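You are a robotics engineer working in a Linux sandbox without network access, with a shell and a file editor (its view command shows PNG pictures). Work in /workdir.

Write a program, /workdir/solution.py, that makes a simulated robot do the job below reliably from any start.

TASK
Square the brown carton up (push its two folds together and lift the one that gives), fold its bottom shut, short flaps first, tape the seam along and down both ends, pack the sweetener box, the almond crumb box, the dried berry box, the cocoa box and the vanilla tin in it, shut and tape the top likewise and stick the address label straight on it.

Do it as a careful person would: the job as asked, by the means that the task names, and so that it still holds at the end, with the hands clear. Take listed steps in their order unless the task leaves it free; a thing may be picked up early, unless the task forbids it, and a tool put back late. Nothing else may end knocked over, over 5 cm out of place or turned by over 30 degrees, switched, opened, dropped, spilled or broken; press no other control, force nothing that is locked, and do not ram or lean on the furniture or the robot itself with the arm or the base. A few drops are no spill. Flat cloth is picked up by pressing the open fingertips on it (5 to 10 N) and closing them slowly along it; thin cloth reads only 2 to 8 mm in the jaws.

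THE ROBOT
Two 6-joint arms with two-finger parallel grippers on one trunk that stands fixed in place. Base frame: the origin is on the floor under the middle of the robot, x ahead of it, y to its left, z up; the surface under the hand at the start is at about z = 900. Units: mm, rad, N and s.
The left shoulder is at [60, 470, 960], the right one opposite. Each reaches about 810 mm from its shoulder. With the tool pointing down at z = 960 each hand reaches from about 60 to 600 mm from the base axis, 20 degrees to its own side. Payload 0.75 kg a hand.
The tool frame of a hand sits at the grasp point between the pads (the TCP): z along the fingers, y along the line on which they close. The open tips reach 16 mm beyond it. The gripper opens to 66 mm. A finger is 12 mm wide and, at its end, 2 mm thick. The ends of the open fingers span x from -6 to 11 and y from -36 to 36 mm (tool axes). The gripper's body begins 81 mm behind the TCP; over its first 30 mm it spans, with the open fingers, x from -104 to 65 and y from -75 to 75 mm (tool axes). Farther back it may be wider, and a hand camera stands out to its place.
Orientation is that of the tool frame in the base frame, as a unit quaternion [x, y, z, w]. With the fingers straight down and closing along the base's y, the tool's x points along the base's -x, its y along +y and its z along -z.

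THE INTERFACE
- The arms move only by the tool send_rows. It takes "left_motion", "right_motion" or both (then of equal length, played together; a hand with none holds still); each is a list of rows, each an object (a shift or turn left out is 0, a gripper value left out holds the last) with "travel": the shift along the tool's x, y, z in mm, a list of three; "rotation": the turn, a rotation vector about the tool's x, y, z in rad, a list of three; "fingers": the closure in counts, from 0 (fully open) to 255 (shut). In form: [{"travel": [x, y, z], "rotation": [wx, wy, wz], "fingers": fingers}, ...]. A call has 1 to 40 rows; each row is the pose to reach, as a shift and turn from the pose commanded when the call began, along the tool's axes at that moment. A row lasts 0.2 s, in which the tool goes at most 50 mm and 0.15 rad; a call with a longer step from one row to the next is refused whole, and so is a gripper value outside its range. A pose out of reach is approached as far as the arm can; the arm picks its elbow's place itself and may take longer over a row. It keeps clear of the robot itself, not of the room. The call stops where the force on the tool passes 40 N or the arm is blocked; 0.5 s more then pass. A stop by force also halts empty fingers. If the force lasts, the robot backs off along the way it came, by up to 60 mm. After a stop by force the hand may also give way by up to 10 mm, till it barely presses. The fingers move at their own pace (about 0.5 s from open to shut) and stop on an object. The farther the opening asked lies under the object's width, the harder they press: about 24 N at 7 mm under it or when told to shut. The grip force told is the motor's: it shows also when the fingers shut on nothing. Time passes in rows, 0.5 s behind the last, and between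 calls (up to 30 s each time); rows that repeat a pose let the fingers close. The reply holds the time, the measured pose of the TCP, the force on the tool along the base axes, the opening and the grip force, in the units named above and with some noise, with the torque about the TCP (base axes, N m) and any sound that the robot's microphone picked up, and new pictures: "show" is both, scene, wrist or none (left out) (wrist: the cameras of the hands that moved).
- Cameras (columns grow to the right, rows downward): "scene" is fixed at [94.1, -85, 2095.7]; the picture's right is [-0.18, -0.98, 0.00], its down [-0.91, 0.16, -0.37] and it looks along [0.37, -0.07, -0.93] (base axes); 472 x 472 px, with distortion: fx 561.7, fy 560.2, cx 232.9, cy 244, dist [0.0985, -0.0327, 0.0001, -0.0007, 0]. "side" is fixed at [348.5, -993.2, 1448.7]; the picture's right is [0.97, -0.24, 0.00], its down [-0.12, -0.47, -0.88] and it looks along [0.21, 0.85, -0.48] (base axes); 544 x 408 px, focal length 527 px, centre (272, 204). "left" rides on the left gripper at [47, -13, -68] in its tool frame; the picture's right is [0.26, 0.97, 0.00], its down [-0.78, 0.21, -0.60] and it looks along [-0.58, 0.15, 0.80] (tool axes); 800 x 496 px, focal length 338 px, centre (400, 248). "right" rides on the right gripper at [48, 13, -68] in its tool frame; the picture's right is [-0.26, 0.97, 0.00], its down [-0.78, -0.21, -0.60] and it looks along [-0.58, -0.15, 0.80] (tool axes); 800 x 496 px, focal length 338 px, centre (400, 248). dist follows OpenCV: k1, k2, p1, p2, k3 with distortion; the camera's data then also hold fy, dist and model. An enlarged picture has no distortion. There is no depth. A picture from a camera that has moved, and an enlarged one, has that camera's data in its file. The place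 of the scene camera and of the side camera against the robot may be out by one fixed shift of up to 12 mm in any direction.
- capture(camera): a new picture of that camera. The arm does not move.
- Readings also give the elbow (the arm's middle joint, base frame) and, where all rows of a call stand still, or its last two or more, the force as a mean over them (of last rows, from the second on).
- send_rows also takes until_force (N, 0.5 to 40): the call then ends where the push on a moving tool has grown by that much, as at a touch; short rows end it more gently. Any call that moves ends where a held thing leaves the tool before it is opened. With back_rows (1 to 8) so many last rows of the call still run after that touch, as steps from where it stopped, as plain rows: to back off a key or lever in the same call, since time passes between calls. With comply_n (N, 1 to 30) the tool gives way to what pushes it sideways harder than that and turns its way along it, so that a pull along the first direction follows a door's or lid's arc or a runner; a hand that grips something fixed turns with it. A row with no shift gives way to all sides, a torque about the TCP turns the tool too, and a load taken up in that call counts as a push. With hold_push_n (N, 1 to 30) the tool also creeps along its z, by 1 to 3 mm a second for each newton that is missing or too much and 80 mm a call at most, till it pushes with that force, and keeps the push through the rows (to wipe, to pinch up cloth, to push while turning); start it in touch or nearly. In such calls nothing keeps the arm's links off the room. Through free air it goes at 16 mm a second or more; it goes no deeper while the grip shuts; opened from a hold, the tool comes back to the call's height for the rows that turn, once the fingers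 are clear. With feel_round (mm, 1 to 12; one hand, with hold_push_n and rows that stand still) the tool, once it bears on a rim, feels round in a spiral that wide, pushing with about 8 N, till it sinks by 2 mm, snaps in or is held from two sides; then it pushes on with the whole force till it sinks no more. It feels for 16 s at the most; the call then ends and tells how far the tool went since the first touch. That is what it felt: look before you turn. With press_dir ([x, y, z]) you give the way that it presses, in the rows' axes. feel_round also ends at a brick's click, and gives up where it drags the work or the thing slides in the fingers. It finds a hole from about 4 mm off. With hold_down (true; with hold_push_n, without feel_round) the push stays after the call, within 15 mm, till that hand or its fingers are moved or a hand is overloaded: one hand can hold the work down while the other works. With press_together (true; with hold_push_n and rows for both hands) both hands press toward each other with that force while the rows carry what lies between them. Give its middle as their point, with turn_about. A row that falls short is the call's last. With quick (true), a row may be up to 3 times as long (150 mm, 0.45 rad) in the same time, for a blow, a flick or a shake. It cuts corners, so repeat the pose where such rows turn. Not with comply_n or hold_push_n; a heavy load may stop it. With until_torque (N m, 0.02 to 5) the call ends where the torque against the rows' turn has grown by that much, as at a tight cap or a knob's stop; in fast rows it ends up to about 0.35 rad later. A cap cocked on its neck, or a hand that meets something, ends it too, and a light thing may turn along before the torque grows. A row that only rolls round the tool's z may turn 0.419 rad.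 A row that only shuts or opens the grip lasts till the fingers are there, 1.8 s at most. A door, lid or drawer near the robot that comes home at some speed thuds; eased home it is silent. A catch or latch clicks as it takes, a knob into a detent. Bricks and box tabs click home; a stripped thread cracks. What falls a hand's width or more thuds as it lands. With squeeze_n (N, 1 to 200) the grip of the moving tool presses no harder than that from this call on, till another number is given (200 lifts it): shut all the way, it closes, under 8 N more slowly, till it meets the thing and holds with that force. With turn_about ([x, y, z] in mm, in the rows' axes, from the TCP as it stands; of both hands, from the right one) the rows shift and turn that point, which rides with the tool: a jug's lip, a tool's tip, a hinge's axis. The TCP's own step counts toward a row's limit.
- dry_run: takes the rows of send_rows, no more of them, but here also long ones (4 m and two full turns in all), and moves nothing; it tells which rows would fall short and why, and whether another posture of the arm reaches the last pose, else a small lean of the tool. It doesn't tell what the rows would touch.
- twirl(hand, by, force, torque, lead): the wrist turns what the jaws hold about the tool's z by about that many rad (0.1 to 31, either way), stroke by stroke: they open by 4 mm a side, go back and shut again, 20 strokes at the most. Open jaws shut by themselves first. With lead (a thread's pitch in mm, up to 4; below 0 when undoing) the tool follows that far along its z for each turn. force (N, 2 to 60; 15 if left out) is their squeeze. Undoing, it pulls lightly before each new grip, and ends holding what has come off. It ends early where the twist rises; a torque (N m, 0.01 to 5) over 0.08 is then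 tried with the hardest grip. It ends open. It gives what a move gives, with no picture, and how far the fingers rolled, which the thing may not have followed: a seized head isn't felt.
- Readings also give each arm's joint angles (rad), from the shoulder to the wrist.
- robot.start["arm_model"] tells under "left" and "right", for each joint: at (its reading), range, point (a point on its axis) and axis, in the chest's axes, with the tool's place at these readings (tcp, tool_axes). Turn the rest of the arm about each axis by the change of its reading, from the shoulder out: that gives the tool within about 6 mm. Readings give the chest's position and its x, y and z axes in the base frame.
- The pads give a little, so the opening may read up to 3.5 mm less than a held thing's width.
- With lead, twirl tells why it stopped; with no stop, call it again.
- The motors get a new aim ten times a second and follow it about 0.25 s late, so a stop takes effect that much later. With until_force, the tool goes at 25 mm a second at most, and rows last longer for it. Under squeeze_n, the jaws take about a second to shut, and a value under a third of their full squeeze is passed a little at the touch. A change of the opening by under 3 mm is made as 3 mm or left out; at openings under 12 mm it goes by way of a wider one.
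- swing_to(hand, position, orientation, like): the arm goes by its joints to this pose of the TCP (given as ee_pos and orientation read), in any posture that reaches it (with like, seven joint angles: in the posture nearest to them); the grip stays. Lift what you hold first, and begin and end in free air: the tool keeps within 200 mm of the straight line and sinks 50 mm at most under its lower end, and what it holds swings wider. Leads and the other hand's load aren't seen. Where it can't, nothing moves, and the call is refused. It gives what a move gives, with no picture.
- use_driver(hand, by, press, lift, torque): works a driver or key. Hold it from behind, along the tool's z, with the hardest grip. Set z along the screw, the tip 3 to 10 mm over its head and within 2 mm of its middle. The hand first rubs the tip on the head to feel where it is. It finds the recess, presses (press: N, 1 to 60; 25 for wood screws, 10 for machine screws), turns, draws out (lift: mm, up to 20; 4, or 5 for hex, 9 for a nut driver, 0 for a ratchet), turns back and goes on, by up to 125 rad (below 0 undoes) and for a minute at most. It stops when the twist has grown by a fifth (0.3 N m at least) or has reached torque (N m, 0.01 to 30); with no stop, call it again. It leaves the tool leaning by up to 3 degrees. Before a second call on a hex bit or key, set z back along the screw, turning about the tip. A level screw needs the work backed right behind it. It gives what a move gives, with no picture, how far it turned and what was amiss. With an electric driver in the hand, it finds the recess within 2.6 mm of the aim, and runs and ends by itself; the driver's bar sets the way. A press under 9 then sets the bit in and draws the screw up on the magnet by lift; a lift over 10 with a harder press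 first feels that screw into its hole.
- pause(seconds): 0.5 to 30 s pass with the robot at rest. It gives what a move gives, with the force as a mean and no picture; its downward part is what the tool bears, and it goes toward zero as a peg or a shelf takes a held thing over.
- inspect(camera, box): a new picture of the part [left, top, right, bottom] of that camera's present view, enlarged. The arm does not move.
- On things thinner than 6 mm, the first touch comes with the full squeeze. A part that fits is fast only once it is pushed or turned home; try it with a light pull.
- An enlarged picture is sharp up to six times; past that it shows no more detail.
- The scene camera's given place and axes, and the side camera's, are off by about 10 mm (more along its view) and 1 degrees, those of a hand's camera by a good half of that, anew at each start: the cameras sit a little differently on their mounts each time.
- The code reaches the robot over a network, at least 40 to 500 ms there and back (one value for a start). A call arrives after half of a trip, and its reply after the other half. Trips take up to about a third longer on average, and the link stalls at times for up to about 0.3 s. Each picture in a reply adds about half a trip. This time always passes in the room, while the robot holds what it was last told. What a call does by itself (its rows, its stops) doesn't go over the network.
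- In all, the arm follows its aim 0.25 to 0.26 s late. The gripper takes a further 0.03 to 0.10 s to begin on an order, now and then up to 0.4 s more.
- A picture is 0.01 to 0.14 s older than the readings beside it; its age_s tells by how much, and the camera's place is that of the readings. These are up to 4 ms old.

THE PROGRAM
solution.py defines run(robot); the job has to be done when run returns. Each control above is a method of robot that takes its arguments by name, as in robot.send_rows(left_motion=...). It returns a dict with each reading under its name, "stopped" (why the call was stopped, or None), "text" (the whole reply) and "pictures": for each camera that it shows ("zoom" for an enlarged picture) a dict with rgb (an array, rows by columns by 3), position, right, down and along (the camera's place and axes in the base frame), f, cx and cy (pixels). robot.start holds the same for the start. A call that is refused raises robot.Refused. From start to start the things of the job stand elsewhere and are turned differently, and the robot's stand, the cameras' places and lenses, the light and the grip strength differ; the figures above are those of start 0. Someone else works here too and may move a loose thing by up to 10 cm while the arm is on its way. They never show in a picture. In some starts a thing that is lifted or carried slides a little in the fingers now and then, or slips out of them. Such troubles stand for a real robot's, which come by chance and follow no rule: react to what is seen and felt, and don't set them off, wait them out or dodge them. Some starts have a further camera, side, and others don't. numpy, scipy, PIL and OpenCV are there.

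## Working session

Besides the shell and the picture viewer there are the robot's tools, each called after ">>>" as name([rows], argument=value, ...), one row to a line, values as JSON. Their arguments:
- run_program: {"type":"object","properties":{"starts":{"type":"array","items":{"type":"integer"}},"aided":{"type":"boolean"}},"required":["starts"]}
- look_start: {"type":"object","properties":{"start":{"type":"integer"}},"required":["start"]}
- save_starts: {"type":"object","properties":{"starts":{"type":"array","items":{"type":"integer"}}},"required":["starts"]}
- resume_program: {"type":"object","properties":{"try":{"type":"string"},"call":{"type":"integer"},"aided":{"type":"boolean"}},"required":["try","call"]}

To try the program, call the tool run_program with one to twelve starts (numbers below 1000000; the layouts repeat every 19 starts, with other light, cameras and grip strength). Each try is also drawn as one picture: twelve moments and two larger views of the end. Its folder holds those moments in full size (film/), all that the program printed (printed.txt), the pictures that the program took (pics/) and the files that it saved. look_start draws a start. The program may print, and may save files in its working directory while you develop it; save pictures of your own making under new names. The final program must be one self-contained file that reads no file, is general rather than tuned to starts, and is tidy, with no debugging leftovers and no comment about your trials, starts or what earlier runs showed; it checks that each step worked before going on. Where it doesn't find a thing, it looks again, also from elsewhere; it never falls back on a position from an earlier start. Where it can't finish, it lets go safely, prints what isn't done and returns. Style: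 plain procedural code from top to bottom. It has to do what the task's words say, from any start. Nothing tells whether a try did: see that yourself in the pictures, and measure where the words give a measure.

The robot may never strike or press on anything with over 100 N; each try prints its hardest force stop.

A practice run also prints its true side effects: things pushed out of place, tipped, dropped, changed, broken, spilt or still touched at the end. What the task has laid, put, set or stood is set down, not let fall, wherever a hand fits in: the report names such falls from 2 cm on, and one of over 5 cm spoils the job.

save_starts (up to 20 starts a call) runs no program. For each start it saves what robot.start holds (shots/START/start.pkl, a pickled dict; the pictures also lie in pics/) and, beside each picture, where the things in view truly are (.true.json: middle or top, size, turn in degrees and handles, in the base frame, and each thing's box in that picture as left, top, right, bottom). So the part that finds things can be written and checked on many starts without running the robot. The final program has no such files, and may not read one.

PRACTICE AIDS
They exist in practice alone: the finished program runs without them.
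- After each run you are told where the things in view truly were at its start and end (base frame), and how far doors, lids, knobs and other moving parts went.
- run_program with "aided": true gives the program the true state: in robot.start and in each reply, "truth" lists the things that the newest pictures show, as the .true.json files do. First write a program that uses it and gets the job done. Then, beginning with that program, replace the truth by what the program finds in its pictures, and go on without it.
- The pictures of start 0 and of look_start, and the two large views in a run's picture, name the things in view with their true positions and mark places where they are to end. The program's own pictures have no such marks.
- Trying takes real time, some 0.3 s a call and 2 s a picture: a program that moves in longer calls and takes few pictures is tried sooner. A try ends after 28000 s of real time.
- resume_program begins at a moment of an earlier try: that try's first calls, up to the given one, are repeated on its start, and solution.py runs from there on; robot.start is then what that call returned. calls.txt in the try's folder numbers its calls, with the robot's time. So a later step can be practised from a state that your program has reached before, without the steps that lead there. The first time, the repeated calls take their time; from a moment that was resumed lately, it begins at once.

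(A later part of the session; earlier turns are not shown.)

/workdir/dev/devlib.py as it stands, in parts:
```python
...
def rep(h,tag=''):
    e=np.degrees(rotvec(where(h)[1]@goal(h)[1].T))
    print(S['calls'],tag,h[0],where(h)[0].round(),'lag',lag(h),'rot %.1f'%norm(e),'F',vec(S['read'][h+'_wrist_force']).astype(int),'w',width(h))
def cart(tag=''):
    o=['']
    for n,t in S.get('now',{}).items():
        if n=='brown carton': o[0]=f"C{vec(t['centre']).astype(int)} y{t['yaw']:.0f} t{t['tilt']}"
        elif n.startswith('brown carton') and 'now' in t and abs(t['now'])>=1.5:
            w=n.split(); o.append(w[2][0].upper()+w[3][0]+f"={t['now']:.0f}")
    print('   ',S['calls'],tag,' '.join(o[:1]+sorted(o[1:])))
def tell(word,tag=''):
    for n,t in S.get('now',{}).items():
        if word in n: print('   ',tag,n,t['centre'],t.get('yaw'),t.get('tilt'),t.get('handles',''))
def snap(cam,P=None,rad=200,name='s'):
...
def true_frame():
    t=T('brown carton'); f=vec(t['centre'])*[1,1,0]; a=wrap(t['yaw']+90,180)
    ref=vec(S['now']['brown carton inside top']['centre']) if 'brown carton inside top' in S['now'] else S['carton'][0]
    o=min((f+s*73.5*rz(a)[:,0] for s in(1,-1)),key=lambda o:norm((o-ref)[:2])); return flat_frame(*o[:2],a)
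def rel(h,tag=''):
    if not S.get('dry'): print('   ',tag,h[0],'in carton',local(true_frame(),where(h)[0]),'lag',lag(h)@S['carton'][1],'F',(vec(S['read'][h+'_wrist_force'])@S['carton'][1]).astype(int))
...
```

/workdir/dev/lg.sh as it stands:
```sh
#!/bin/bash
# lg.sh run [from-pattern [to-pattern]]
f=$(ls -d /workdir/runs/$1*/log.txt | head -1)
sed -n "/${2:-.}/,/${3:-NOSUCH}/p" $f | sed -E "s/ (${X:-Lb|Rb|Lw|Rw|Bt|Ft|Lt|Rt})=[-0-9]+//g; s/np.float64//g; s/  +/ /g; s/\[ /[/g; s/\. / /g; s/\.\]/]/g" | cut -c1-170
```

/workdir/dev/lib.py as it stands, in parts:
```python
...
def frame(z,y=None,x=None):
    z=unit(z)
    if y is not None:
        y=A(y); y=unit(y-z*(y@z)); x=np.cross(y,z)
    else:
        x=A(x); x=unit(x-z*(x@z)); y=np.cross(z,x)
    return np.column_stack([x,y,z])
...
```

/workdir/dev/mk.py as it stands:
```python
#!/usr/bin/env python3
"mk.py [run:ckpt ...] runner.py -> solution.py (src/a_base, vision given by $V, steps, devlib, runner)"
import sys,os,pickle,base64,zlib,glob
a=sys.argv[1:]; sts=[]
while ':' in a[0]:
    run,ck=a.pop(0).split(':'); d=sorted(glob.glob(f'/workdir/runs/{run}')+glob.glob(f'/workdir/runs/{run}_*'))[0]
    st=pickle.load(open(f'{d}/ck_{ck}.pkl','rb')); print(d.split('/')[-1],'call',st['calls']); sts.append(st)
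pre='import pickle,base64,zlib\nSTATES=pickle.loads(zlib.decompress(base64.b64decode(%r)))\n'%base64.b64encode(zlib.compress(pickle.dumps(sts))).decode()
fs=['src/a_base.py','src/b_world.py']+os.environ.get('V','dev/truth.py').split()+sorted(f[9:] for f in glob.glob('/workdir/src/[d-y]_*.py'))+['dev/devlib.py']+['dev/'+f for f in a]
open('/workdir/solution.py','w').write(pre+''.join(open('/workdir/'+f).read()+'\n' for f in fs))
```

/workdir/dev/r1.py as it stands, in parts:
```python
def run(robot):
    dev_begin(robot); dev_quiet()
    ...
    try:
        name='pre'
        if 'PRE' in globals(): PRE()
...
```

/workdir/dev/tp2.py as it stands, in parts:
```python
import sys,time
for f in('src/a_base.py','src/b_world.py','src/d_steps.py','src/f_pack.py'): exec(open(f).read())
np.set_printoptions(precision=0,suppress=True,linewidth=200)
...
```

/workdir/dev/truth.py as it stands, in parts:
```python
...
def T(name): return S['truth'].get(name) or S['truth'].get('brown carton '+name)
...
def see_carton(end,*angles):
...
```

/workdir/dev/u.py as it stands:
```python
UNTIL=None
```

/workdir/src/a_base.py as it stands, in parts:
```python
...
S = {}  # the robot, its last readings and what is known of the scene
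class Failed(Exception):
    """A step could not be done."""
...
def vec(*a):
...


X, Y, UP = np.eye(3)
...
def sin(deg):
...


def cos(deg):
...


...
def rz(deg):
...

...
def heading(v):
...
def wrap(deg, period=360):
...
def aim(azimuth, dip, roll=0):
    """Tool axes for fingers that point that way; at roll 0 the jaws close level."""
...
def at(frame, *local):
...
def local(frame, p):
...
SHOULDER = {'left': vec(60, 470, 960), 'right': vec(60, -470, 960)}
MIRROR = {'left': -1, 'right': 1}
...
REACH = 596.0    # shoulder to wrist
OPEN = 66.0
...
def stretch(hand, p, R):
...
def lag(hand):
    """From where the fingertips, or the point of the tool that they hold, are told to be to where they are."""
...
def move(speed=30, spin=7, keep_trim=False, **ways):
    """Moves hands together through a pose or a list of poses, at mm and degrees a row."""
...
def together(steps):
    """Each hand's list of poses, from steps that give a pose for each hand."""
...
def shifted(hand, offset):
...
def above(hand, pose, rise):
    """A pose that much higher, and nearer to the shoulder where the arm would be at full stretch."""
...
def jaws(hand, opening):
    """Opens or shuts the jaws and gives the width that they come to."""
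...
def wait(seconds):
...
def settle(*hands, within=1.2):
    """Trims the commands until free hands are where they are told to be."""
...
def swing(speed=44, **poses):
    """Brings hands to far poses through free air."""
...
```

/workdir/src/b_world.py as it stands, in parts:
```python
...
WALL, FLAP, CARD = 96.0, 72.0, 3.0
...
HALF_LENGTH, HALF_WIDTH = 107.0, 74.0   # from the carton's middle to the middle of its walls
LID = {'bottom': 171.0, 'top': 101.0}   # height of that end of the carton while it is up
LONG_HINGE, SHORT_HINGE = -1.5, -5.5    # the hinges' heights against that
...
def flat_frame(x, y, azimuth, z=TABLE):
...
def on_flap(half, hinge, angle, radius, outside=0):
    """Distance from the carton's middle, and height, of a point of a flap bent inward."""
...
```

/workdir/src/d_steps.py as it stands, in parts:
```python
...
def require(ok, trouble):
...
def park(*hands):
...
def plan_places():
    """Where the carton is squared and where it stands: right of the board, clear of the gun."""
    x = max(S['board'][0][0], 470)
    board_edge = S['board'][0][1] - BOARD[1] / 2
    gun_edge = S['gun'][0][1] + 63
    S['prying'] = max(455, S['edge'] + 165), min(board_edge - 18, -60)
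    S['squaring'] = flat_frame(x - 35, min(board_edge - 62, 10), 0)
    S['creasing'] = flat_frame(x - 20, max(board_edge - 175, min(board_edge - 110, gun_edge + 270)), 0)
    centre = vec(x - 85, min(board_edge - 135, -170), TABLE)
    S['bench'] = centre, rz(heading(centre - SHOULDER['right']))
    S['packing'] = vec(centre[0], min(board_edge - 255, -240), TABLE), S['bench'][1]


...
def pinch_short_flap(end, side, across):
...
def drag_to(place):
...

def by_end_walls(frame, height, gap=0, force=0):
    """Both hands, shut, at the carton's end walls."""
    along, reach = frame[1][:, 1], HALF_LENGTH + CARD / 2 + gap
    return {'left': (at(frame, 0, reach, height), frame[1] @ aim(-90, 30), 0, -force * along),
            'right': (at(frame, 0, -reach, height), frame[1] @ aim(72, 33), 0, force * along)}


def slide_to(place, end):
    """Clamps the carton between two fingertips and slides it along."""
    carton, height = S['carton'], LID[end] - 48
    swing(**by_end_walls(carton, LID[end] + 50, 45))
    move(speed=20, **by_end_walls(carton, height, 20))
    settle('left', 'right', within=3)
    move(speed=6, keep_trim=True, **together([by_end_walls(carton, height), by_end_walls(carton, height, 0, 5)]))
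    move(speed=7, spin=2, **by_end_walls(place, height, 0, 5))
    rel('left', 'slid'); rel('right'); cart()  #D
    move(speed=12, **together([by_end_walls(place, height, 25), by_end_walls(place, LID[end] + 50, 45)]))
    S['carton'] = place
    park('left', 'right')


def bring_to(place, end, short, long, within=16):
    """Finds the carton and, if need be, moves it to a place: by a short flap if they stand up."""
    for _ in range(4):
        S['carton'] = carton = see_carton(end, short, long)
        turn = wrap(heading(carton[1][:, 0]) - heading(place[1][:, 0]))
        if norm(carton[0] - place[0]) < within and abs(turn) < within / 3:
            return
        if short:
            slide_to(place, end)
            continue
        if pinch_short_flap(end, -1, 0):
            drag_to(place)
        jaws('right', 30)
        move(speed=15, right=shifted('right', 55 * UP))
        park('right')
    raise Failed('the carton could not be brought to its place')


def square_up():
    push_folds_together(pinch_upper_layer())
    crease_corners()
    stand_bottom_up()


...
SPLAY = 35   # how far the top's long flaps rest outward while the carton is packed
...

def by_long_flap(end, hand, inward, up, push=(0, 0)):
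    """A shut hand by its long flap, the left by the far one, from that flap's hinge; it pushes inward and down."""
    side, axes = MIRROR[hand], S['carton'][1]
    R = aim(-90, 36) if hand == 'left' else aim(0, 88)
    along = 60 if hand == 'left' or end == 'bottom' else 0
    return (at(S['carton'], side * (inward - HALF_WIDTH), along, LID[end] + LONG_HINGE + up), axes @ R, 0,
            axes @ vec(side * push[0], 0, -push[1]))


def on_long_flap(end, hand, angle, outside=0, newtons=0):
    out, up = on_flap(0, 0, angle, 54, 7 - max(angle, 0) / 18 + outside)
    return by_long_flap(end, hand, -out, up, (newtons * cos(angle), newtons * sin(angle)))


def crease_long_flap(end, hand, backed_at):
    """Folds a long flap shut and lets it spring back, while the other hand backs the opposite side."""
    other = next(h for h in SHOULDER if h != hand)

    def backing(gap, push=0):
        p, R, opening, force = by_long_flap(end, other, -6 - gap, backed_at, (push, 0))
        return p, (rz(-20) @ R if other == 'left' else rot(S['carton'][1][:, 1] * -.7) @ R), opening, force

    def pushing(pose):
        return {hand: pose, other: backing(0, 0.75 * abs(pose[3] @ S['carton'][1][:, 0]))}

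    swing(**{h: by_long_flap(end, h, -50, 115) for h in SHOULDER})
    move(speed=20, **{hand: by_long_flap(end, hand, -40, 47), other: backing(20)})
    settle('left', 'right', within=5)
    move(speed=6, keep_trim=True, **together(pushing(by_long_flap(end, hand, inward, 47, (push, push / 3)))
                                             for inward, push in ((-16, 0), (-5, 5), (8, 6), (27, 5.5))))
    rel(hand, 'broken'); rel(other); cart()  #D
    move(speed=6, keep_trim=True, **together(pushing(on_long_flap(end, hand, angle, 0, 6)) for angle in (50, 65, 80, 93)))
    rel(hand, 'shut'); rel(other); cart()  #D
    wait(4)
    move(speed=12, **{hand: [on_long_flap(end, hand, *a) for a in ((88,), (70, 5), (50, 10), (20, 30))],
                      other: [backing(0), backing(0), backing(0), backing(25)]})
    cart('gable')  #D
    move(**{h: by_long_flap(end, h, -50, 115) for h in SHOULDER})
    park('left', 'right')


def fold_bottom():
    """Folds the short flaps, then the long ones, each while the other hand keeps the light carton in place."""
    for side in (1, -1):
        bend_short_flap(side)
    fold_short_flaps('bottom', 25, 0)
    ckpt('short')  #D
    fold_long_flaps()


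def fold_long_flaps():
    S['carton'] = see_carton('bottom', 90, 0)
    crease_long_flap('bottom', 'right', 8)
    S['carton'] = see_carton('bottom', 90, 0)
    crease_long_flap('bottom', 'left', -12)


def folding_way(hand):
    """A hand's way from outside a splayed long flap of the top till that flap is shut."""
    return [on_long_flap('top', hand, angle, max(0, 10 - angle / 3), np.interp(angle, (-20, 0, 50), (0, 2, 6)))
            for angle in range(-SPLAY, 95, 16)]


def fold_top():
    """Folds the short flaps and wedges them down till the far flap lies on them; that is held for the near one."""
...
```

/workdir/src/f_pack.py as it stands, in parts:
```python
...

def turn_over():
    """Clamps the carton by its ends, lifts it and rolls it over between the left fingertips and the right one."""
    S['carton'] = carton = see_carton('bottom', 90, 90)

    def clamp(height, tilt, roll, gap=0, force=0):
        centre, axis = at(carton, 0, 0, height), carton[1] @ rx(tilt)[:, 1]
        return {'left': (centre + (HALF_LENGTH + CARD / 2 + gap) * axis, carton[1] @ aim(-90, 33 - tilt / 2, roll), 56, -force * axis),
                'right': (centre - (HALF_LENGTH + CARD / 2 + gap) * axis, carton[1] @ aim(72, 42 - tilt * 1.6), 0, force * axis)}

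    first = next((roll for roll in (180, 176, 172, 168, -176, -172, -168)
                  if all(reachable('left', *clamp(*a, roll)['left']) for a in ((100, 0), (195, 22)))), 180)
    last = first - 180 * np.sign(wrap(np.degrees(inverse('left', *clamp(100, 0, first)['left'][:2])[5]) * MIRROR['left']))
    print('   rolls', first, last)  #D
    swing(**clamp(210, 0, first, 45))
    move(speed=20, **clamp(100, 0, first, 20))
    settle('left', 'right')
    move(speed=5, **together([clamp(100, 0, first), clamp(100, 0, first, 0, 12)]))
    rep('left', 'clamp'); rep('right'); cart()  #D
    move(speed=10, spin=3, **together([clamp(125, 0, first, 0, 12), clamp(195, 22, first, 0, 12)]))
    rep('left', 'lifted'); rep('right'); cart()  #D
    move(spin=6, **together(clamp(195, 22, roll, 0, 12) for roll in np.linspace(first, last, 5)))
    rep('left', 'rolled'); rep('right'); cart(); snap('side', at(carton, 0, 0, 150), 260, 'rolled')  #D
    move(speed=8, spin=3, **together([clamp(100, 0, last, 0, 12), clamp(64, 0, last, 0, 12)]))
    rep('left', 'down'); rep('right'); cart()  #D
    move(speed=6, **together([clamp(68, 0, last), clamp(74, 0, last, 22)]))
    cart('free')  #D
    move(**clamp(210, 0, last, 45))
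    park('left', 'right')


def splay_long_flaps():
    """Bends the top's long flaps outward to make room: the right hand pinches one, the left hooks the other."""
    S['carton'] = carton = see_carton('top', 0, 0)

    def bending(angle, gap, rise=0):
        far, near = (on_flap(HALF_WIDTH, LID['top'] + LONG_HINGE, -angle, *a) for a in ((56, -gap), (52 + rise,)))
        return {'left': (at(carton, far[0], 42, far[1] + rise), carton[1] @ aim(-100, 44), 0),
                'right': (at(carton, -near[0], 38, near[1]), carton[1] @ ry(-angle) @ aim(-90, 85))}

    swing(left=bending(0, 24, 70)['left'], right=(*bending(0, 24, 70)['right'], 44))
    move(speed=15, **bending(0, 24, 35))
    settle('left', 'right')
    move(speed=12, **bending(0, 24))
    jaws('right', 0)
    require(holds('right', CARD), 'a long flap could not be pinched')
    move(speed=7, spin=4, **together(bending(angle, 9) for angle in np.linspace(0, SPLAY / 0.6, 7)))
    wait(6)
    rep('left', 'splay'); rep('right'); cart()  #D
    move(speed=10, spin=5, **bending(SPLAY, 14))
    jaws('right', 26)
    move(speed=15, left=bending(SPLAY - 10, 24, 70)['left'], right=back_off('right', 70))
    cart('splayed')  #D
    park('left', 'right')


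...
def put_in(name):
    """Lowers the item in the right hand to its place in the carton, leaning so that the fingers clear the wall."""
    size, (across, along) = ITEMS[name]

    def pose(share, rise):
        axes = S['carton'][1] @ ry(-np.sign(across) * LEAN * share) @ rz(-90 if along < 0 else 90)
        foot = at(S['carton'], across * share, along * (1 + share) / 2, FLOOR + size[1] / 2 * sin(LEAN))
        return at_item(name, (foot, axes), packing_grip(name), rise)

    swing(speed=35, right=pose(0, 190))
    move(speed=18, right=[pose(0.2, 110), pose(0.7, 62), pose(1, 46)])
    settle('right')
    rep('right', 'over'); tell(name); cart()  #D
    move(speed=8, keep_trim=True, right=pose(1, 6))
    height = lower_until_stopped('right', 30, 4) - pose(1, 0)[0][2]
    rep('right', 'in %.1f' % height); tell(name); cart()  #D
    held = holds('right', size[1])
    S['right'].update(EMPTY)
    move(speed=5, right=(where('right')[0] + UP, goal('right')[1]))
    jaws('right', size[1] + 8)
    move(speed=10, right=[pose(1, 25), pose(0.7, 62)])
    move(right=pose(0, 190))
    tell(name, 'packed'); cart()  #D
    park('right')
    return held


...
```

```bash
cd /workdir && python3 - <<'EOF'
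p='src/d_steps.py'; s=open(p).read()
i=s.index('def by_end_walls'); j=s.index('def square_up')
s=s[:i]+'''def by_end_walls(frame, height, gap=0, force=0):
    """Both hands, shut, at the carton's end walls."""
    along, reach = frame[1][:, 1], HALF_LENGTH + CARD / 2 + gap
    return {'left': (at(frame, 0, reach, height), frame[1] @ aim(-90, 33), 0, -force * along),
            'right': (at(frame, 0, -reach, height), frame[1] @ aim(62, 40), 0, force * along)}


def by_long_walls(frame, height, gap=0, force=0):
    """The open right hand at the near wall, and the shut left one opposite the middle between its fingertips."""
    across, reach = frame[1][:, 0], HALF_WIDTH + 6 + gap
    return {'left': (at(frame, reach, 60, height), frame[1] @ aim(-110, 36), 0, -force * across),
            'right': (at(frame, -reach, 60, height), frame[1] @ aim(0, 48), OPEN, force * across)}


def slide_to(place, end, clamp):
    """Clamps the carton and moves it. Slanting fingertips slide on the card, so it follows only the way they press."""
    carton, height = S['carton'], LID[end] - 22
    swing(**clamp(carton, height + 110, 35))
    move(speed=20, **clamp(carton, height, 20))
    settle('left', 'right', within=3)
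    move(speed=6, keep_trim=True, **together([clamp(carton, height), clamp(carton, height, 0, 4)]))
    move(speed=7, spin=2, **clamp(place, height, 0, 4))
    rel('left', 'slid'); rel('right'); cart()  #D
    move(speed=12, **together([clamp(place, height), clamp(place, height, 22), clamp(place, height + 110, 35)]))
    S['carton'] = place
    park('left', 'right')


def bring_to(place, end, short, long, within=16):
    """Finds the carton and, if need be, moves it to a place: by a short flap if they stand up."""
    aimed_turn = 0
    for attempt in range(5):
        S['carton'] = carton = see_carton(end, short, long)
        across, along, _ = local(carton, place[0])
        turn = wrap(heading(place[1][:, 0]) - heading(carton[1][:, 0]))
        if max(abs(across), abs(along), abs(turn) * 2.5) < within * (1 + attempt / 4):
            return
        if not short:
            if pinch_short_flap(end, -1, 0):
                drag_to(place)
            jaws('right', 30)
            move(speed=15, right=shifted('right', 55 * UP))
            park('right')
        elif max(abs(across), abs(turn) * 2.5) > min(abs(along), within):
            aimed_turn += np.clip(turn, -5, 5) * (attempt > 0)
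            slide_to((place[0], rz(aimed_turn) @ place[1]), end, by_long_walls)
        else:
            slide_to((at(carton, 0, along, 0), carton[1]), end, by_end_walls)
    raise Failed('the carton could not be brought to its place')


'''+s[j:]
i=s.index('def by_long_flap'); j=s.index('def fold_bottom')
s=s[:i]+'''def by_long_flap(end, hand, inward, up, push=(0, 0)):
    """The shut left hand by the far flap, or the open right one by the near flap; it pushes inward and down."""
    side, axes = MIRROR[hand], S['carton'][1]
    R, opening = (aim(-90, 36), 0) if hand == 'left' else (aim(0, 88), OPEN - 6)
    along = 60 if hand == 'left' or end == 'bottom' else 0
    return (at(S['carton'], side * (inward - HALF_WIDTH), along, LID[end] + LONG_HINGE + up), axes @ R, opening,
            axes @ vec(side * push[0], 0, -push[1]))


def on_long_flap(end, hand, angle, outside=0, newtons=0):
    out, up = on_flap(0, 0, angle, 56, 7 - max(angle, 0) / 18 + outside)
    return by_long_flap(end, hand, -out, up, (newtons * cos(angle), newtons * sin(angle)))


def crease_long_flap(hand, backed_at, newtons):
    """Folds a long flap of the bottom shut and lets it spring back, while the other hand backs the opposite side."""
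    other = next(h for h in SHOULDER if h != hand)

    def backing(gap, push=0):
        return by_long_walls(S['carton'], LID['bottom'] + backed_at, gap, push)[other]

    def pushing(pose):
        return {hand: pose, other: backing(0, 0.75 * abs(pose[3] @ S['carton'][1][:, 0]))}

    swing(**{h: by_long_flap('bottom', h, -50, 115) for h in SHOULDER})
    move(speed=20, **{hand: by_long_flap('bottom', hand, -42, 50), other: backing(24)})
    settle('left', 'right', within=5)
    move(speed=6, keep_trim=True, **together(pushing(by_long_flap('bottom', hand, inward, 50, (push, push / 3)))
                                             for inward, push in ((-16, 0), (-5, 5), (8, 6), (27, newtons - 2))))
    rel(hand, 'broken'); rel(other); cart()  #D
    move(speed=5, keep_trim=True,
         **together(pushing(on_long_flap('bottom', hand, angle, 0, newtons)) for angle in (45, 55, 65, 80, 93)))
    rel(hand, 'shut'); rel(other); cart()  #D
    wait(4)
    move(speed=12, **{hand: [on_long_flap('bottom', hand, *a) for a in ((88,), (70, 5), (50, 10), (20, 30))],
                      other: [backing(0), backing(0), backing(0), backing(25)]})
    cart('gable')  #D
    move(**{h: by_long_flap('bottom', h, -50, 115) for h in SHOULDER})
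    park('left', 'right')


'''+s[j:]
i=s.index('def fold_long_flaps'); j=s.index('def folding_way')
s=s[:i]+'''def fold_long_flaps():
    for hand, backed_at in (('right', 6), ('left', -14)):
        for newtons in (8.5, 11, 13):
            centre, axes = see_carton('bottom', 90, 0)
            turn = wrap(heading(S['bench'][1][:, 0]) - heading(axes[:, 0]))
            S['carton'] = centre, rz(np.clip(turn, -7, 7)) @ axes
            crease_long_flap(hand, backed_at, newtons)
            if see_flap('bottom', hand) > 44:
                break
        else:
            raise Failed('a long flap would not fold')


'''+s[j:]
s=s.replace("""    S['packing'] =""","""    S['turning'] = centre + (20, -12, 0), rz(15)
    S['packing'] =""")
open(p,'w').write(s)
p='src/f_pack.py'; s=open(p).read()
i=s.index('def turn_over'); j=s.index('def splay_long_flaps')
s=s[:i]+'''def turn_over():
    """Clamps the carton by its ends, just under its centre of gravity, and rolls it over in the air.

    The right fingertips grip the card, as they stand square on it; the left ones only back it.
    """
    bring_to(S['turning'], 'bottom', 90, 90, 22)
    carton, pivot = S['carton'], 92

    def clamp(height, dip, roll, gap=0, force=0):
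        hands = by_end_walls(carton, height, gap, force)
        return {'left': by_end_walls(carton, height + 6, gap, force)['left'],
                'right': (hands['right'][0], carton[1] @ aim(90, dip, roll), *hands['right'][2:])}

    landing = LID['bottom'] - pivot
    swing(**clamp(210, 8, 270, 45))
    move(speed=20, **clamp(pivot, 8, 270, 18))
    settle('left', 'right')
    move(speed=5, keep_trim=True, **together([clamp(pivot, 8, 270), clamp(pivot, 8, 270, 0, 12)]))
    rel('left', 'clamp'); rel('right'); cart()  #D
    move(speed=10, keep_trim=True, **clamp(180, 0, 270, 0, 12))
    rel('left', 'lifted'); rel('right'); cart()  #D
    for rolls in ((270, 225), (225, 180), (180, 135), (135, 90)):  #D
        move(spin=6, keep_trim=True, **together(clamp(180, 0, roll, 0, 12) for roll in rolls))
        cart('rolled')  #D
    snap('side', at(carton, 0, 0, 150), 260, 'rolled')  #D
    move(speed=8, keep_trim=True, **together([clamp(115, 8, 90, 0, 12), clamp(landing - 5, 8, 90, 0, 12)]))
    rep('left', 'down'); rep('right'); cart()  #D
    move(speed=6, keep_trim=True, **together([clamp(landing, 8, 90), clamp(landing + 5, 8, 90, 22)]))
    cart('free')  #D
    move(**clamp(210, 8, 90, 45))
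    park('left', 'right')


'''+s[j:]
open(p,'w').write(s)
open('dev/truth.py','a').write('''def see_flap(end,hand):
    if S.get('dry'): return 52
    see_carton(end,90,52); return T(('front ' if hand=='right' else 'back ')+end+' flap')['now']
''')
EOF
cat > dev/f2.py <<'EOF'
def PRE():
    plan_places(); S['carton']=true_frame() if not S.get('dry') else S['carton']
EOF
echo "UNTIL='splayed'" > dev/u.py
python3 dev/mk.py r1.py u.py && python3 dev/dry.py 15 6 0 14 ; python3 dev/mk.py 080_start19:taped f2.py r1.py u.py && python3 dev/dry.py 0
```

```text
15 207 calls 630s ok crease_long_fl/llean=10 roll/Gleft40=18 roll/Gleft60=10 roll/Gleft80=12 roll/Gleft100=18 roll/Gleft120=20 roll/Gleft140=19 withdraw_gun/rlean=13 withdraw_gun/Gleft120=20 slide_to/llean=41 splay_long_fla/llean=15
6 210 calls 635s ok roll/Gleft40=18 roll/Gleft60=10 roll/Gleft80=12 roll/Gleft100=19 roll/Gleft120=20 withdraw_gun/rlean=17 withdraw_gun/Gleft120=20 slide_to/llean=25 turn_over/rgun=-28
0 208 calls 636s ok crease_short_f/rlean=10 roll/Gleft40=18 roll/Gleft60=10 roll/Gleft80=12 roll/Gleft100=19 roll/Gleft120=20 roll/Gleft140=20 withdraw_gun/rlean=21 withdraw_gun/Gleft120=20 slide_to/llean=40 splay_long_fla/llean=11
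14 201 calls 611s ok roll/Gleft40=18 roll/Gleft60=10 roll/Gleft80=12 roll/Gleft100=19 roll/Gleft120=20 withdraw_gun/rlean=17 withdraw_gun/Gleft120=20 slide_to/llean=25 turn_over/rgun=6
080_start19 call 249
0 292 calls 136s ok slide_to/llean=40 splay_long_fla/llean=11
```

```bash
cd /workdir && python3 - <<'EOF'
p='src/d_steps.py'; s=open(p).read()
s=s.replace("""    swing(**clamp(carton, height + 110, 35))
""","""    swing(**{h: above(h, pose, 105) for h, pose in clamp(carton, height, 30).items()})
""")
s=s.replace("""clamp(place, height, 22), clamp(place, height + 110, 35)]))""","""clamp(place, height, 22),
                               {h: above(h, pose, 105) for h, pose in clamp(place, height, 30).items()}]))""")
s=s.replace("""        elif max(abs(across), abs(turn) * 2.5) > min(abs(along), within):
""","""        elif (max(abs(across), abs(turn) * 2.5) > min(abs(along), within)
              and stretch('left', *by_long_walls(carton, LID[end] - 22)['left'][:2]) < REACH + 12):
""")
s=s.replace("slide_to((at(carton, 0, along, 0), carton[1]), end, by_end_walls)","slide_to((at(carton, 0, along, 0), place[1]), end, by_end_walls)")
s=s.replace("""    S['turning'] = centre + (20, -12, 0), rz(15)
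""","""    S['turning'] = flat_frame(centre[0] + 10, max(centre[1] - 12, min(board_edge - 147, gun_edge + 305)), 18)
""")
open(p,'w').write(s)
p='src/f_pack.py'; s=open(p).read()
s=s.replace("""    bring_to(S['turning'], 'bottom', 90, 90, 22)
    carton, pivot = S['carton'], 92
""","""    S['carton'] = see_carton('bottom', 90, 90)
    slide_to(S['turning'], 'bottom', by_end_walls)
    S['carton'] = carton = see_carton('bottom', 90, 90)
    pivot = 92
""")
open(p,'w').write(s)
EOF
python3 dev/mk.py r1.py u.py && python3 dev/dry.py 15 6 0 14 | sed 's/roll.Gleft[0-9]*=[0-9]* //g'; python3 dev/mk.py 080_start19:taped f2.py r1.py u.py && python3 dev/dry.py 0
```

```text
15 207 calls 630s ok crease_long_fl/llean=10 withdraw_gun/rlean=13 withdraw_gun/Gleft120=20 splay_long_fla/llean=15
6 211 calls 638s ok withdraw_gun/rlean=17 withdraw_gun/Gleft120=20
0 208 calls 635s ok crease_short_f/rlean=10 withdraw_gun/rlean=21 withdraw_gun/Gleft120=20 splay_long_fla/llean=11
14 202 calls 612s ok withdraw_gun/rlean=17 withdraw_gun/Gleft120=20
080_start19 call 249
0 292 calls 135s ok splay_long_fla/llean=11
```

```bash
cd /workdir && python3 - <<'EOF'
p='src/f_pack.py'; s=open(p).read()
s=s.replace("""    move(**clamp(210, 8, 90, 45))
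    park('left', 'right')
""","""    move(**clamp(210, 8, 90, 45))
    park('left', 'right')
    require(S.get('dry') or T('brown carton')['centre'][2] < 965, 'not turned')  #D
""")
open(p,'w').write(s)
EOF
echo "UNTIL='almond'" > dev/u.py; python3 dev/mk.py 080_start19:taped f2.py r1.py u.py && python3 dev/dry.py 0
```

```text
080_start19 call 249
0 344 calls 257s ok splay_long_fla/llean=11 pick/lalmon=8 pick/rlean=10
```

>>> resume_program(try="080_start19", call=249, aided=true)

```text
start 19: the program ran to its end; ended at 817 s after 164 calls; force stops 4, the hardest at 41 N; side effects: parcel crumb is still touched; parcel front top is still touched; picture: runs/083_start19/film.png
truly, at the start (base frame, mm): brown carton middle [514.0, -238.0, 902.0], turned -83.0 degrees; sweetener box middle [610.0, 70.0, 932.0], turned -90.0 degrees; brown carton inside top [473.0, -243.0, 976.0], turned -83.0 degrees; almond crumb box middle [610.0, -10.0, 932.0], turned -90.0 degrees; dried berry box middle [435.0, 125.0, 931.0], turned -90.0 degrees; cocoa box middle [435.0, 215.0, 931.0], turned -90.0 degrees; vanilla tin middle [450.0, 30.0, 934.0], turned -90.0 degrees; address label middle [571.0, 200.0, 989.0], turned -90.0 degrees; brown carton left bottom flap middle [430.0, -216.0, 908.0], turned to 0.0 degrees (shut 90.0, open 0.0); brown carton front bottom flap middle [430.0, -248.0, 902.0], turned to 0.0 degrees (shut 90.0, open 0.0); brown carton left wall middle [511.0, -206.0, 908.0], turned to 2.0 degrees (shut 90.0, open 0.0); brown carton back bottom flap middle [447.0, -392.0, 911.0], turned to 0.0 degrees (shut 90.0, open 0.0); brown carton left top flap middle [591.0, -197.0, 908.0], turned to 0.0 degrees (shut 90.0, open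 0.0); brown carton right bottom flap middle [455.0, -424.0, 904.0], turned to -0.0 degrees (shut 90.0, open 0.0); brown carton front top flap middle [599.0, -228.0, 902.0], turned to 0.0 degrees (shut 90.0, open 0.0); pastry board middle [520.0, 115.0, 907.0], turned -90.0 degrees
truly, at the end (base frame, mm): brown carton middle [503.0, -274.0, 949.0], turned -56.0 degrees; sweetener box middle [507.0, -331.0, 928.0], turned -146.0 degrees; brown carton inside top [438.0, -317.0, 916.0], turned -56.0 degrees; almond crumb box middle [443.0, -251.0, 979.0], turned 39.0 degrees; dried berry box middle [436.0, 126.0, 931.0], turned -90.0 degrees; cocoa box middle [435.0, 216.0, 931.0], turned -90.0 degrees; vanilla tin middle [451.0, 31.0, 934.0], turned -90.0 degrees; address label middle [571.0, 202.0, 989.0], turned -90.0 degrees; brown carton left wall middle [384.0, -229.0, 958.0], turned to 87.4 degrees (shut 90.0, open 0.0); brown carton front top flap middle [505.0, -273.0, 1034.0], turned to 11.6 degrees (shut 90.0, open 0.0); brown carton left top flap middle [391.0, -223.0, 1038.0], turned to -1.5 degrees (shut 90.0, open 0.0); brown carton left bottom flap middle [402.0, -261.0, 913.0], turned to 89.7 degrees (shut 90.0, open 0.0); brown carton front bottom flap middle [468.0, -297.0, 906.0], turned to 90.0 degrees (shut 90.0, open 0.0); brown carton back bottom flap middle [410.0, -344.0, 914.0], turned to 89.9 degrees (shut 90.0, open 0.0); brown carton back wall middle [384.0, -361.0, 966.0], turned to 92.6 degrees (shut 90.0, open 0.0); brown carton back top flap middle [375.0, -367.0, 1046.0], turned to -33.5 degrees (shut 90.0, open 0.0)
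truly, parts that move: brown carton left bottom flap turns from 90 (shut) to 0 (open) degrees: 0 at the start, 0 to 91.9 on the way, 89.7 at the end; brown carton front bottom flap turns from 90 (shut) to 0 (open) degrees: 0 at the start, 0 to 90.2 on the way, 90 at the end; brown carton left wall turns from 90 (shut) to 0 (open) degrees: 2 at the start, 2 to 87.4 on the way, 87.4 at the end; brown carton back bottom flap turns from 90 (shut) to 0 (open) degrees: 0 at the start, 0 to 90.4 on the way, 89.9 at the end; brown carton left top flap turns from 90 (shut) to 0 (open) degrees: 0 at the start, -1.5 to 1.4 on the way, -1.5 at the end; brown carton right bottom flap turns from 90 (shut) to 0 (open) degrees: -0 at the start, -0 to 94 on the way, 89.7 at the end; brown carton front top flap turns from 90 (shut) to 0 (open) degrees: 0 at the start, -26.1 to 17.3 on the way, 11.6 at the end; brown carton right wall turns from 90 (shut) to 0 (open) degrees: 87.4 at the start, 87.4 to 87.4 on the way, 87.4 at the end
  STOP 408 stopped in row 5 (right hand): the force on the tool passed its limit at 40 N (the readings are from after the stop); the commanded pose is now the measured one
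  STOP 409 stopped in row 5 (right hand): the force on the tool passed its limit at 40 N (the readings are from after the stop); the commanded pose is now the measured one
  STOP 410 stopped in row 5 (right hand): the force on the tool passed its limit at 41 N (the readings are from after the stop); the commanded pose is now the measured one
  STOP 411 stopped in row 5 (right hand): the force on the tool passed its limit at 40 N (the readings are from after the stop); the commanded pose is now the measured one
FAILED almond the arm was stopped
```

```bash
cd /workdir && X='Lb|Rb|Lw|Rw|Bw|Fb|Bb' dev/lg.sh 083
```

```text
 carton [436.5 -179.8] psi 41.0
 250 C[381 -228 1021] y-49 t90
 slid l in carton [-25.5 104.8 152.3] lag [5.8 -0.6 3.3] F [0 18 -2]
 r in carton [-30.4 -116.2 150.2] lag [-0.2 -2.5 1.2] F [5 -10 0]
 255 C[403 -200 1021] y-72 t90
 carton [472.9 -177.3] psi 18.0
 258 C[403 -200 1021] y-72 t90
 clamp l in carton [8.4 105.8 100.5] lag [2.2 -1 2.5] F [-2 19 1]
 r in carton [1.3 -113.6 86.2] lag [-1.4 -3.5 -5.8] F [2 -15 -4]
 264 C[400 -201 1030] y-71 t90
 lifted l in carton [11.1 105.3 190.4] lag [5 -1.4 4.4] F [0 17 -3]
 r in carton [-0.9 -113.4 169.5] lag [-3.5 -3.3 -10.5] F [2 -15 -7]
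 265 C[400 -201 1116] y-71 t90
 266 rolled C[392 -196 1053] y-73 t46
 267 rolled C[434 -181 1001] y-76 t1
 268 rolled C[497 -162 999] y-79 t44
 269 rolled C[544 -152 1040] y-78 t88
271 down l [452 -70 990] lag [11.2 4.2 9.7] rot 2.0 F [-2 14 7] w 0.0
271 r [508 -283 986] lag [-0.3 -2.4 12.3] rot 1.7 F [4 -15 10] w 0.0
 271 C[550 -155 950] y-79 t90
 272 free C[550 -156 950] y-79 t90
CKPT flipped 274 t 601.9
 carton [477.9 -170 ] psi 11.0
 275 C[550 -156 950] y-79 t90
 carton [436.5 -179.2] psi 36.0
 284 C[496 -136 950] y-54 t90
 carton [436.5 -179.2] psi 36.0
 285 C[496 -136 950] y-54 t90
294 splay l [493 -91 1060] lag [-15.9 -13.3 23.8] rot 2.8 F [-8 3 3] w 0.0
294 r [319 -217 1029] lag [2.9 -4.1 2.5] rot 1.3 F [7 5 0] w 2.4
 294 C[502 -137 950] y-55 t87 Bt=-61 Ft=-26
 297 splayed C[507 -134 950] y-58 t90 Bt=-34 Ft=-12
 carton [444.7 -172.9] psi 32.0
 299 C[507 -134 950] y-58 t90 Bt=-34
 carton [435.5 -298.2] psi 36.0
 310 C[495 -255 950] y-54 t90 Bt=-34
CKPT splayed 310 t 673.2
 carton [435.5 -298.2] psi 36.0
 311 C[495 -255 950] y-54 t90 Bt=-34
 relay sweetener box left (0, 42, 0, 0) [410 -100 900] -15
321 pick sweetener box l [614 70 938] lag [1.7 -1 0.8] rot 0.3 F [-10 9 0] w 47.2
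 sweetener box [612.0, 78.0, 932.0] -89.0 0 
 lifted sweetener box [611.0, 75.0, 1085.0] -94.0 7 
 relayed sweetener box [411.0, -92.0, 918.0] -105.0 0 
 carton [435.5 -298.2] psi 36.0
 336 C[495 -255 950] y-54 t90 Bt=-34
348 pick sweetener box r [411 -94 920] lag [-0.4 -0.5 -3.4] rot 0.6 F [5 6 0] w 47.6
 sweetener box [411.0, -92.0, 918.0] -105.0 0 
 lifted sweetener box [409.0, -94.0, 1079.0] -106.0 1 
354 over r [488 -325 986] lag [2.5 0 5.4] rot 1.0 F [0 -1 12] w 47.6
 sweetener box [490.0, -321.0, 986.0] -143.0 15 
 354 C[491 -271 950] y-52 t90 Ft=-11
356 in 42.8 r [503 -315 978] lag [17.4 9.8 40.8] rot 7.4 F [6 2 35] w 47.6
 sweetener box [505.0, -310.0, 978.0] -142.0 21 
 356 C[502 -263 947] y-52 t74 Ft=17
 packed sweetener box [499.0, -316.0, 925.0] -145.0 0 
 360 C[496 -267 950] y-55 t90
CKPT sweetener 361 t 746.1
 carton [435.8 -309.2] psi 35.0
 362 C[496 -267 950] y-55 t90 Bt=-33
 relay almond crumb box right (8, 42, 0, 9) [430 -100 900] -15
374 pick almond crumb box r [612 -9 940] lag [1.4 -1.6 2.9] rot 0.5 F [5 7 0] w 48.8
 almond crumb box [612.0, -8.0, 932.0] -88.0 0 
 lifted almond crumb box [611.0, -3.0, 1089.0] -83.0 10 
 relayed almond crumb box [432.0, -92.0, 918.0] -101.0 0 
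 carton [435.8 -309.2] psi 35.0
 389 C[496 -267 950] y-55 t90 Bt=-33
401 pick almond crumb box r [431 -90 921] lag [-1.2 0.9 -2.5] rot 0.6 F [2 3 0] w 48.0
 almond crumb box [432.0, -90.0, 918.0] -101.0 0 
 lifted almond crumb box [429.0, -93.0, 1082.0] -102.0 2 
407 over r [432 -256 989] lag [4.2 -1.1 8.5] rot 1.7 F [-1 -4 17] w 47.2
 almond crumb box [430.0, -256.0, 985.0] 38.0 32 
 407 C[497 -278 950] y-55 t90 Lt=-2
 STOP 408 stopped in row 5 (right hand): the force on the tool passed its limit at 40 N (the readings are from after the stop); the commanded pose is now the measured one
 STOP 409 stopped in row 5 (right hand): the force on the tool passed its limit at 40 N (the readings are from after the stop); the commanded pose is now the measured one
 STOP 410 stopped in row 5 (right hand): the force on the tool passed its limit at 41 N (the readings are from after the stop); the commanded pose is now the measured one
 STOP 411 stopped in row 5 (right hand): the force on the tool passed its limit at 40 N (the readings are from after the stop); the commanded pose is now the measured one
FAILED almond the arm was stopped
```

```bash
cd /workdir && python3 - <<'EOF'
p='src/f_pack.py'; s=open(p).read()
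s=s.replace("""    def bending(angle, gap, rise=0):
""","""    def bending(angle, gap, rise=0, newtons=0):
""")
s=s.replace("""carton[1] @ aim(-100, 44), 0),
""","""carton[1] @ aim(-100, 44), 0,
                         newtons * carton[1] @ vec(cos(angle), 0, -sin(angle))),
""")
s=s.replace("""    move(speed=7, spin=4, **together(bending(angle, 9) for angle in np.linspace(0, SPLAY / 0.6, 7)))
""","""    move(speed=6, spin=4, **together(bending(angle, 7, 0, min(8.5, angle / 2)) for angle in np.linspace(0, SPLAY / 0.58, 7)))
""")
s=s.replace("""    for rolls in ((270, 225), (225, 180), (180, 135), (135, 90)):  #D
        move(spin=6, keep_trim=True, **together(clamp(180, 0, roll, 0, 12) for roll in rolls))
        cart('rolled')  #D
    snap('side', at(carton, 0, 0, 150), 260, 'rolled')  #D
""","""    move(spin=6, keep_trim=True, **together(clamp(180, 0, roll, 0, 12) for roll in (225, 180, 135, 90)))
    cart('rolled')  #D
""")
s=s.replace("""    rep('right', 'over'); tell(name); cart()  #D
""","""    rep('right', 'over'); tell(name); cart(); snap('side', at(S['carton'], 0, 0, 130), 170, 'over_' + name[:5])  #D
    require(lag('right')[2] < 5, 'blocked')  #D
""")
open(p,'w').write(s)
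EOF
echo "UNTIL='vanilla'" > dev/u.py; python3 dev/mk.py 083_start19:flipped r1.py u.py && python3 dev/dry.py 0
```

```text
083_start19 call 274
0 429 calls 381s ok splay_long_fla/llean=11 pick/lalmon=8 relay/llean=11 pick/rlean=10
```

>>> resume_program(try="083_start19", call=25, aided=true)

```text
start 19: the program ran to its end; ended at 101 s after 46 calls; force stops 0; side effects: none; picture: runs/084_start19/film.png
truly, at the start (base frame, mm): brown carton middle [514.0, -238.0, 902.0], turned -83.0 degrees; sweetener box middle [610.0, 70.0, 932.0], turned -90.0 degrees; brown carton inside top [473.0, -243.0, 976.0], turned -83.0 degrees; almond crumb box middle [610.0, -10.0, 932.0], turned -90.0 degrees; dried berry box middle [435.0, 125.0, 931.0], turned -90.0 degrees; cocoa box middle [435.0, 215.0, 931.0], turned -90.0 degrees; vanilla tin middle [450.0, 30.0, 934.0], turned -90.0 degrees; address label middle [571.0, 200.0, 989.0], turned -90.0 degrees; brown carton left bottom flap middle [430.0, -216.0, 908.0], turned to 0.0 degrees (shut 90.0, open 0.0); brown carton front bottom flap middle [430.0, -248.0, 902.0], turned to 0.0 degrees (shut 90.0, open 0.0); brown carton left wall middle [511.0, -206.0, 908.0], turned to 2.0 degrees (shut 90.0, open 0.0); brown carton back bottom flap middle [447.0, -392.0, 911.0], turned to 0.0 degrees (shut 90.0, open 0.0); brown carton left top flap middle [591.0, -197.0, 908.0], turned to 0.0 degrees (shut 90.0, open 0.0); brown carton right bottom flap middle [455.0, -424.0, 904.0], turned to -0.0 degrees (shut 90.0, open 0.0); brown carton front top flap middle [599.0, -228.0, 902.0], turned to 0.0 degrees (shut 90.0, open 0.0); pastry board middle [520.0, 115.0, 907.0], turned -90.0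 degrees
truly, at the end (base frame, mm): brown carton middle [514.0, -238.0, 902.0], turned -83.0 degrees; sweetener box middle [610.0, 70.0, 932.0], turned -90.0 degrees; brown carton inside top [473.0, -243.0, 976.0], turned -83.0 degrees; almond crumb box middle [610.0, -10.0, 932.0], turned -90.0 degrees; dried berry box middle [435.0, 125.0, 931.0], turned -90.0 degrees; cocoa box middle [435.0, 215.0, 931.0], turned -90.0 degrees; vanilla tin middle [450.0, 30.0, 934.0], turned -90.0 degrees; address label middle [571.0, 200.0, 989.0], turned -90.0 degrees; brown carton right bottom flap middle [455.0, -424.0, 904.0], turned to -0.0 degrees (shut 90.0, open 0.0); brown carton back bottom flap middle [447.0, -392.0, 911.0], turned to 0.0 degrees (shut 90.0, open 0.0); red tape gun middle [518.0, -576.0, 929.0], turned -4.0 degrees
truly, parts that move: brown carton left bottom flap turns from 90 (shut) to 0 (open) degrees: 0 at the start, 0 to 0 on the way, 0 at the end; brown carton front bottom flap turns from 90 (shut) to 0 (open) degrees: 0 at the start, 0 to 0 on the way, 0 at the end; brown carton left wall turns from 90 (shut) to 0 (open) degrees: 2 at the start, 2 to 2 on the way, 2 at the end; brown carton back bottom flap turns from 90 (shut) to 0 (open) degrees: 0 at the start, 0 to 0 on the way, 0 at the end; brown carton left top flap turns from 90 (shut) to 0 (open) degrees: 0 at the start, 0 to 0 on the way, 0 at the end; brown carton right bottom flap turns from 90 (shut) to 0 (open) degrees: -0 at the start, -0 to -0 on the way, -0 at the end; brown carton front top flap turns from 90 (shut) to 0 (open) degrees: 0 at the start, 0 to 0 on the way, 0 at the end; brown carton back wall turns from 90 (shut) to 0 (open) degrees: 178 at the start, 178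 to 178 on the way, 178 at the end
FAILED splayed the carton could not be brought to its place
```

```bash
cd /workdir && head -3 runs/083_start19/calls.txt && X='Lb|Rb|Lw|Rw|Bw|Fb|Bb' dev/lg.sh 084
```

```text
1 4.0 s send_rows
2 4.1 s capture
3 4.2 s inspect
 carton [441 -247] psi 7.0
 275 C[514 -238 902] y-83 t0
 carton [441 -247] psi 7.0
 285 C[514 -238 902] y-83 t0
 carton [441 -247] psi 7.0
 295 C[514 -238 902] y-83 t0
 carton [441 -247] psi 7.0
 302 C[514 -238 902] y-83 t0
 carton [441 -247] psi 7.0
 311 C[514 -238 902] y-83 t0
FAILED splayed the carton could not be brought to its place
```

>>> resume_program(try="083_start19", call=274, aided=true)

```text
start 19: the program ran to its end; ended at 1074 s after 321 calls; force stops 0; side effects: none; picture: runs/085_start19/film.png
truly, at the start (base frame, mm): brown carton middle [514.0, -238.0, 902.0], turned -83.0 degrees; sweetener box middle [610.0, 70.0, 932.0], turned -90.0 degrees; brown carton inside top [473.0, -243.0, 976.0], turned -83.0 degrees; almond crumb box middle [610.0, -10.0, 932.0], turned -90.0 degrees; dried berry box middle [435.0, 125.0, 931.0], turned -90.0 degrees; cocoa box middle [435.0, 215.0, 931.0], turned -90.0 degrees; vanilla tin middle [450.0, 30.0, 934.0], turned -90.0 degrees; address label middle [571.0, 200.0, 989.0], turned -90.0 degrees; brown carton left bottom flap middle [430.0, -216.0, 908.0], turned to 0.0 degrees (shut 90.0, open 0.0); brown carton front bottom flap middle [430.0, -248.0, 902.0], turned to 0.0 degrees (shut 90.0, open 0.0); brown carton left wall middle [511.0, -206.0, 908.0], turned to 2.0 degrees (shut 90.0, open 0.0); brown carton back bottom flap middle [447.0, -392.0, 911.0], turned to 0.0 degrees (shut 90.0, open 0.0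); brown carton left top flap middle [591.0, -197.0, 908.0], turned to 0.0 degrees (shut 90.0, open 0.0); brown carton right bottom flap middle [455.0, -424.0, 904.0], turned to -0.0 degrees (shut 90.0, open 0.0); brown carton front top flap middle [599.0, -228.0, 902.0], turned to 0.0 degrees (shut 90.0, open 0.0); pastry board middle [520.0, 115.0, 907.0], turned -90.0 degrees
truly, at the end (base frame, mm): brown carton middle [529.0, -270.0, 950.0], turned -60.0 degrees; sweetener box middle [524.0, -337.0, 925.0], turned -157.0 degrees; brown carton inside top [464.0, -307.0, 908.0], turned -60.0 degrees; almond crumb box middle [464.0, -241.0, 925.0], turned 36.0 degrees; dried berry box middle [470.0, -379.0, 924.0], turned -149.0 degrees; cocoa box middle [401.0, -267.0, 924.0], turned 34.0 degrees; vanilla tin middle [436.0, -317.0, 923.0], turned -2.0 degrees; address label middle [572.0, 202.0, 989.0], turned -90.0 degrees; brown carton back top flap middle [386.0, -359.0, 1029.0], turned to -32.5 degrees (shut 90.0, open 0.0); brown carton back wall middle [403.0, -349.0, 950.0], turned to 92.6 degrees (shut 90.0, open 0.0); brown carton right top flap middle [519.0, -402.0, 1031.0], turned to 0.3 degrees (shut 90.0, open 0.0); red tape gun middle [517.0, -567.0, 929.0], turned -2.0 degrees; brown carton right wall middle [519.0, -402.0, 950.0], turned to 87.4 degrees (shut 90.0, open 0.0); brown carton back bottom flap middle [435.0, -331.0, 902.0], turned to 90.0 degrees (shut 90.0, open 0.0); brown carton left top flap middle [412.0, -216.0, 1031.0], turned to -1.5 degrees (shut 90.0, open 0.0); brown carton right bottom flap middle [499.0, -371.0, 905.0], turned to 89.7 degrees (shut 90.0, open 0.0)
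truly, parts that move: brown carton left bottom flap turns from 90 (shut) to 0 (open) degrees: 0 at the start, 0 to 91.9 on the way, 89.7 at the end; brown carton front bottom flap turns from 90 (shut) to 0 (open) degrees: 0 at the start, 0 to 90.2 on the way, 90 at the end; brown carton left wall turns from 90 (shut) to 0 (open) degrees: 2 at the start, 2 to 87.4 on the way, 87.4 at the end; brown carton back bottom flap turns from 90 (shut) to 0 (open) degrees: 0 at the start, 0 to 90.4 on the way, 90 at the end; brown carton left top flap turns from 90 (shut) to 0 (open) degrees: 0 at the start, -1.5 to 1.5 on the way, -1.5 at the end; brown carton right bottom flap turns from 90 (shut) to 0 (open) degrees: -0 at the start, -0 to 94 on the way, 89.7 at the end; brown carton front top flap turns from 90 (shut) to 0 (open) degrees: 0 at the start, -77.7 to 1.1 on the way, -43.4 at the end; brown carton right wall turns from 90 (shut) to 0 (open) degrees: 87.4 at the start, 87.4 to 87.4 on the way, 87.4 at the end
```

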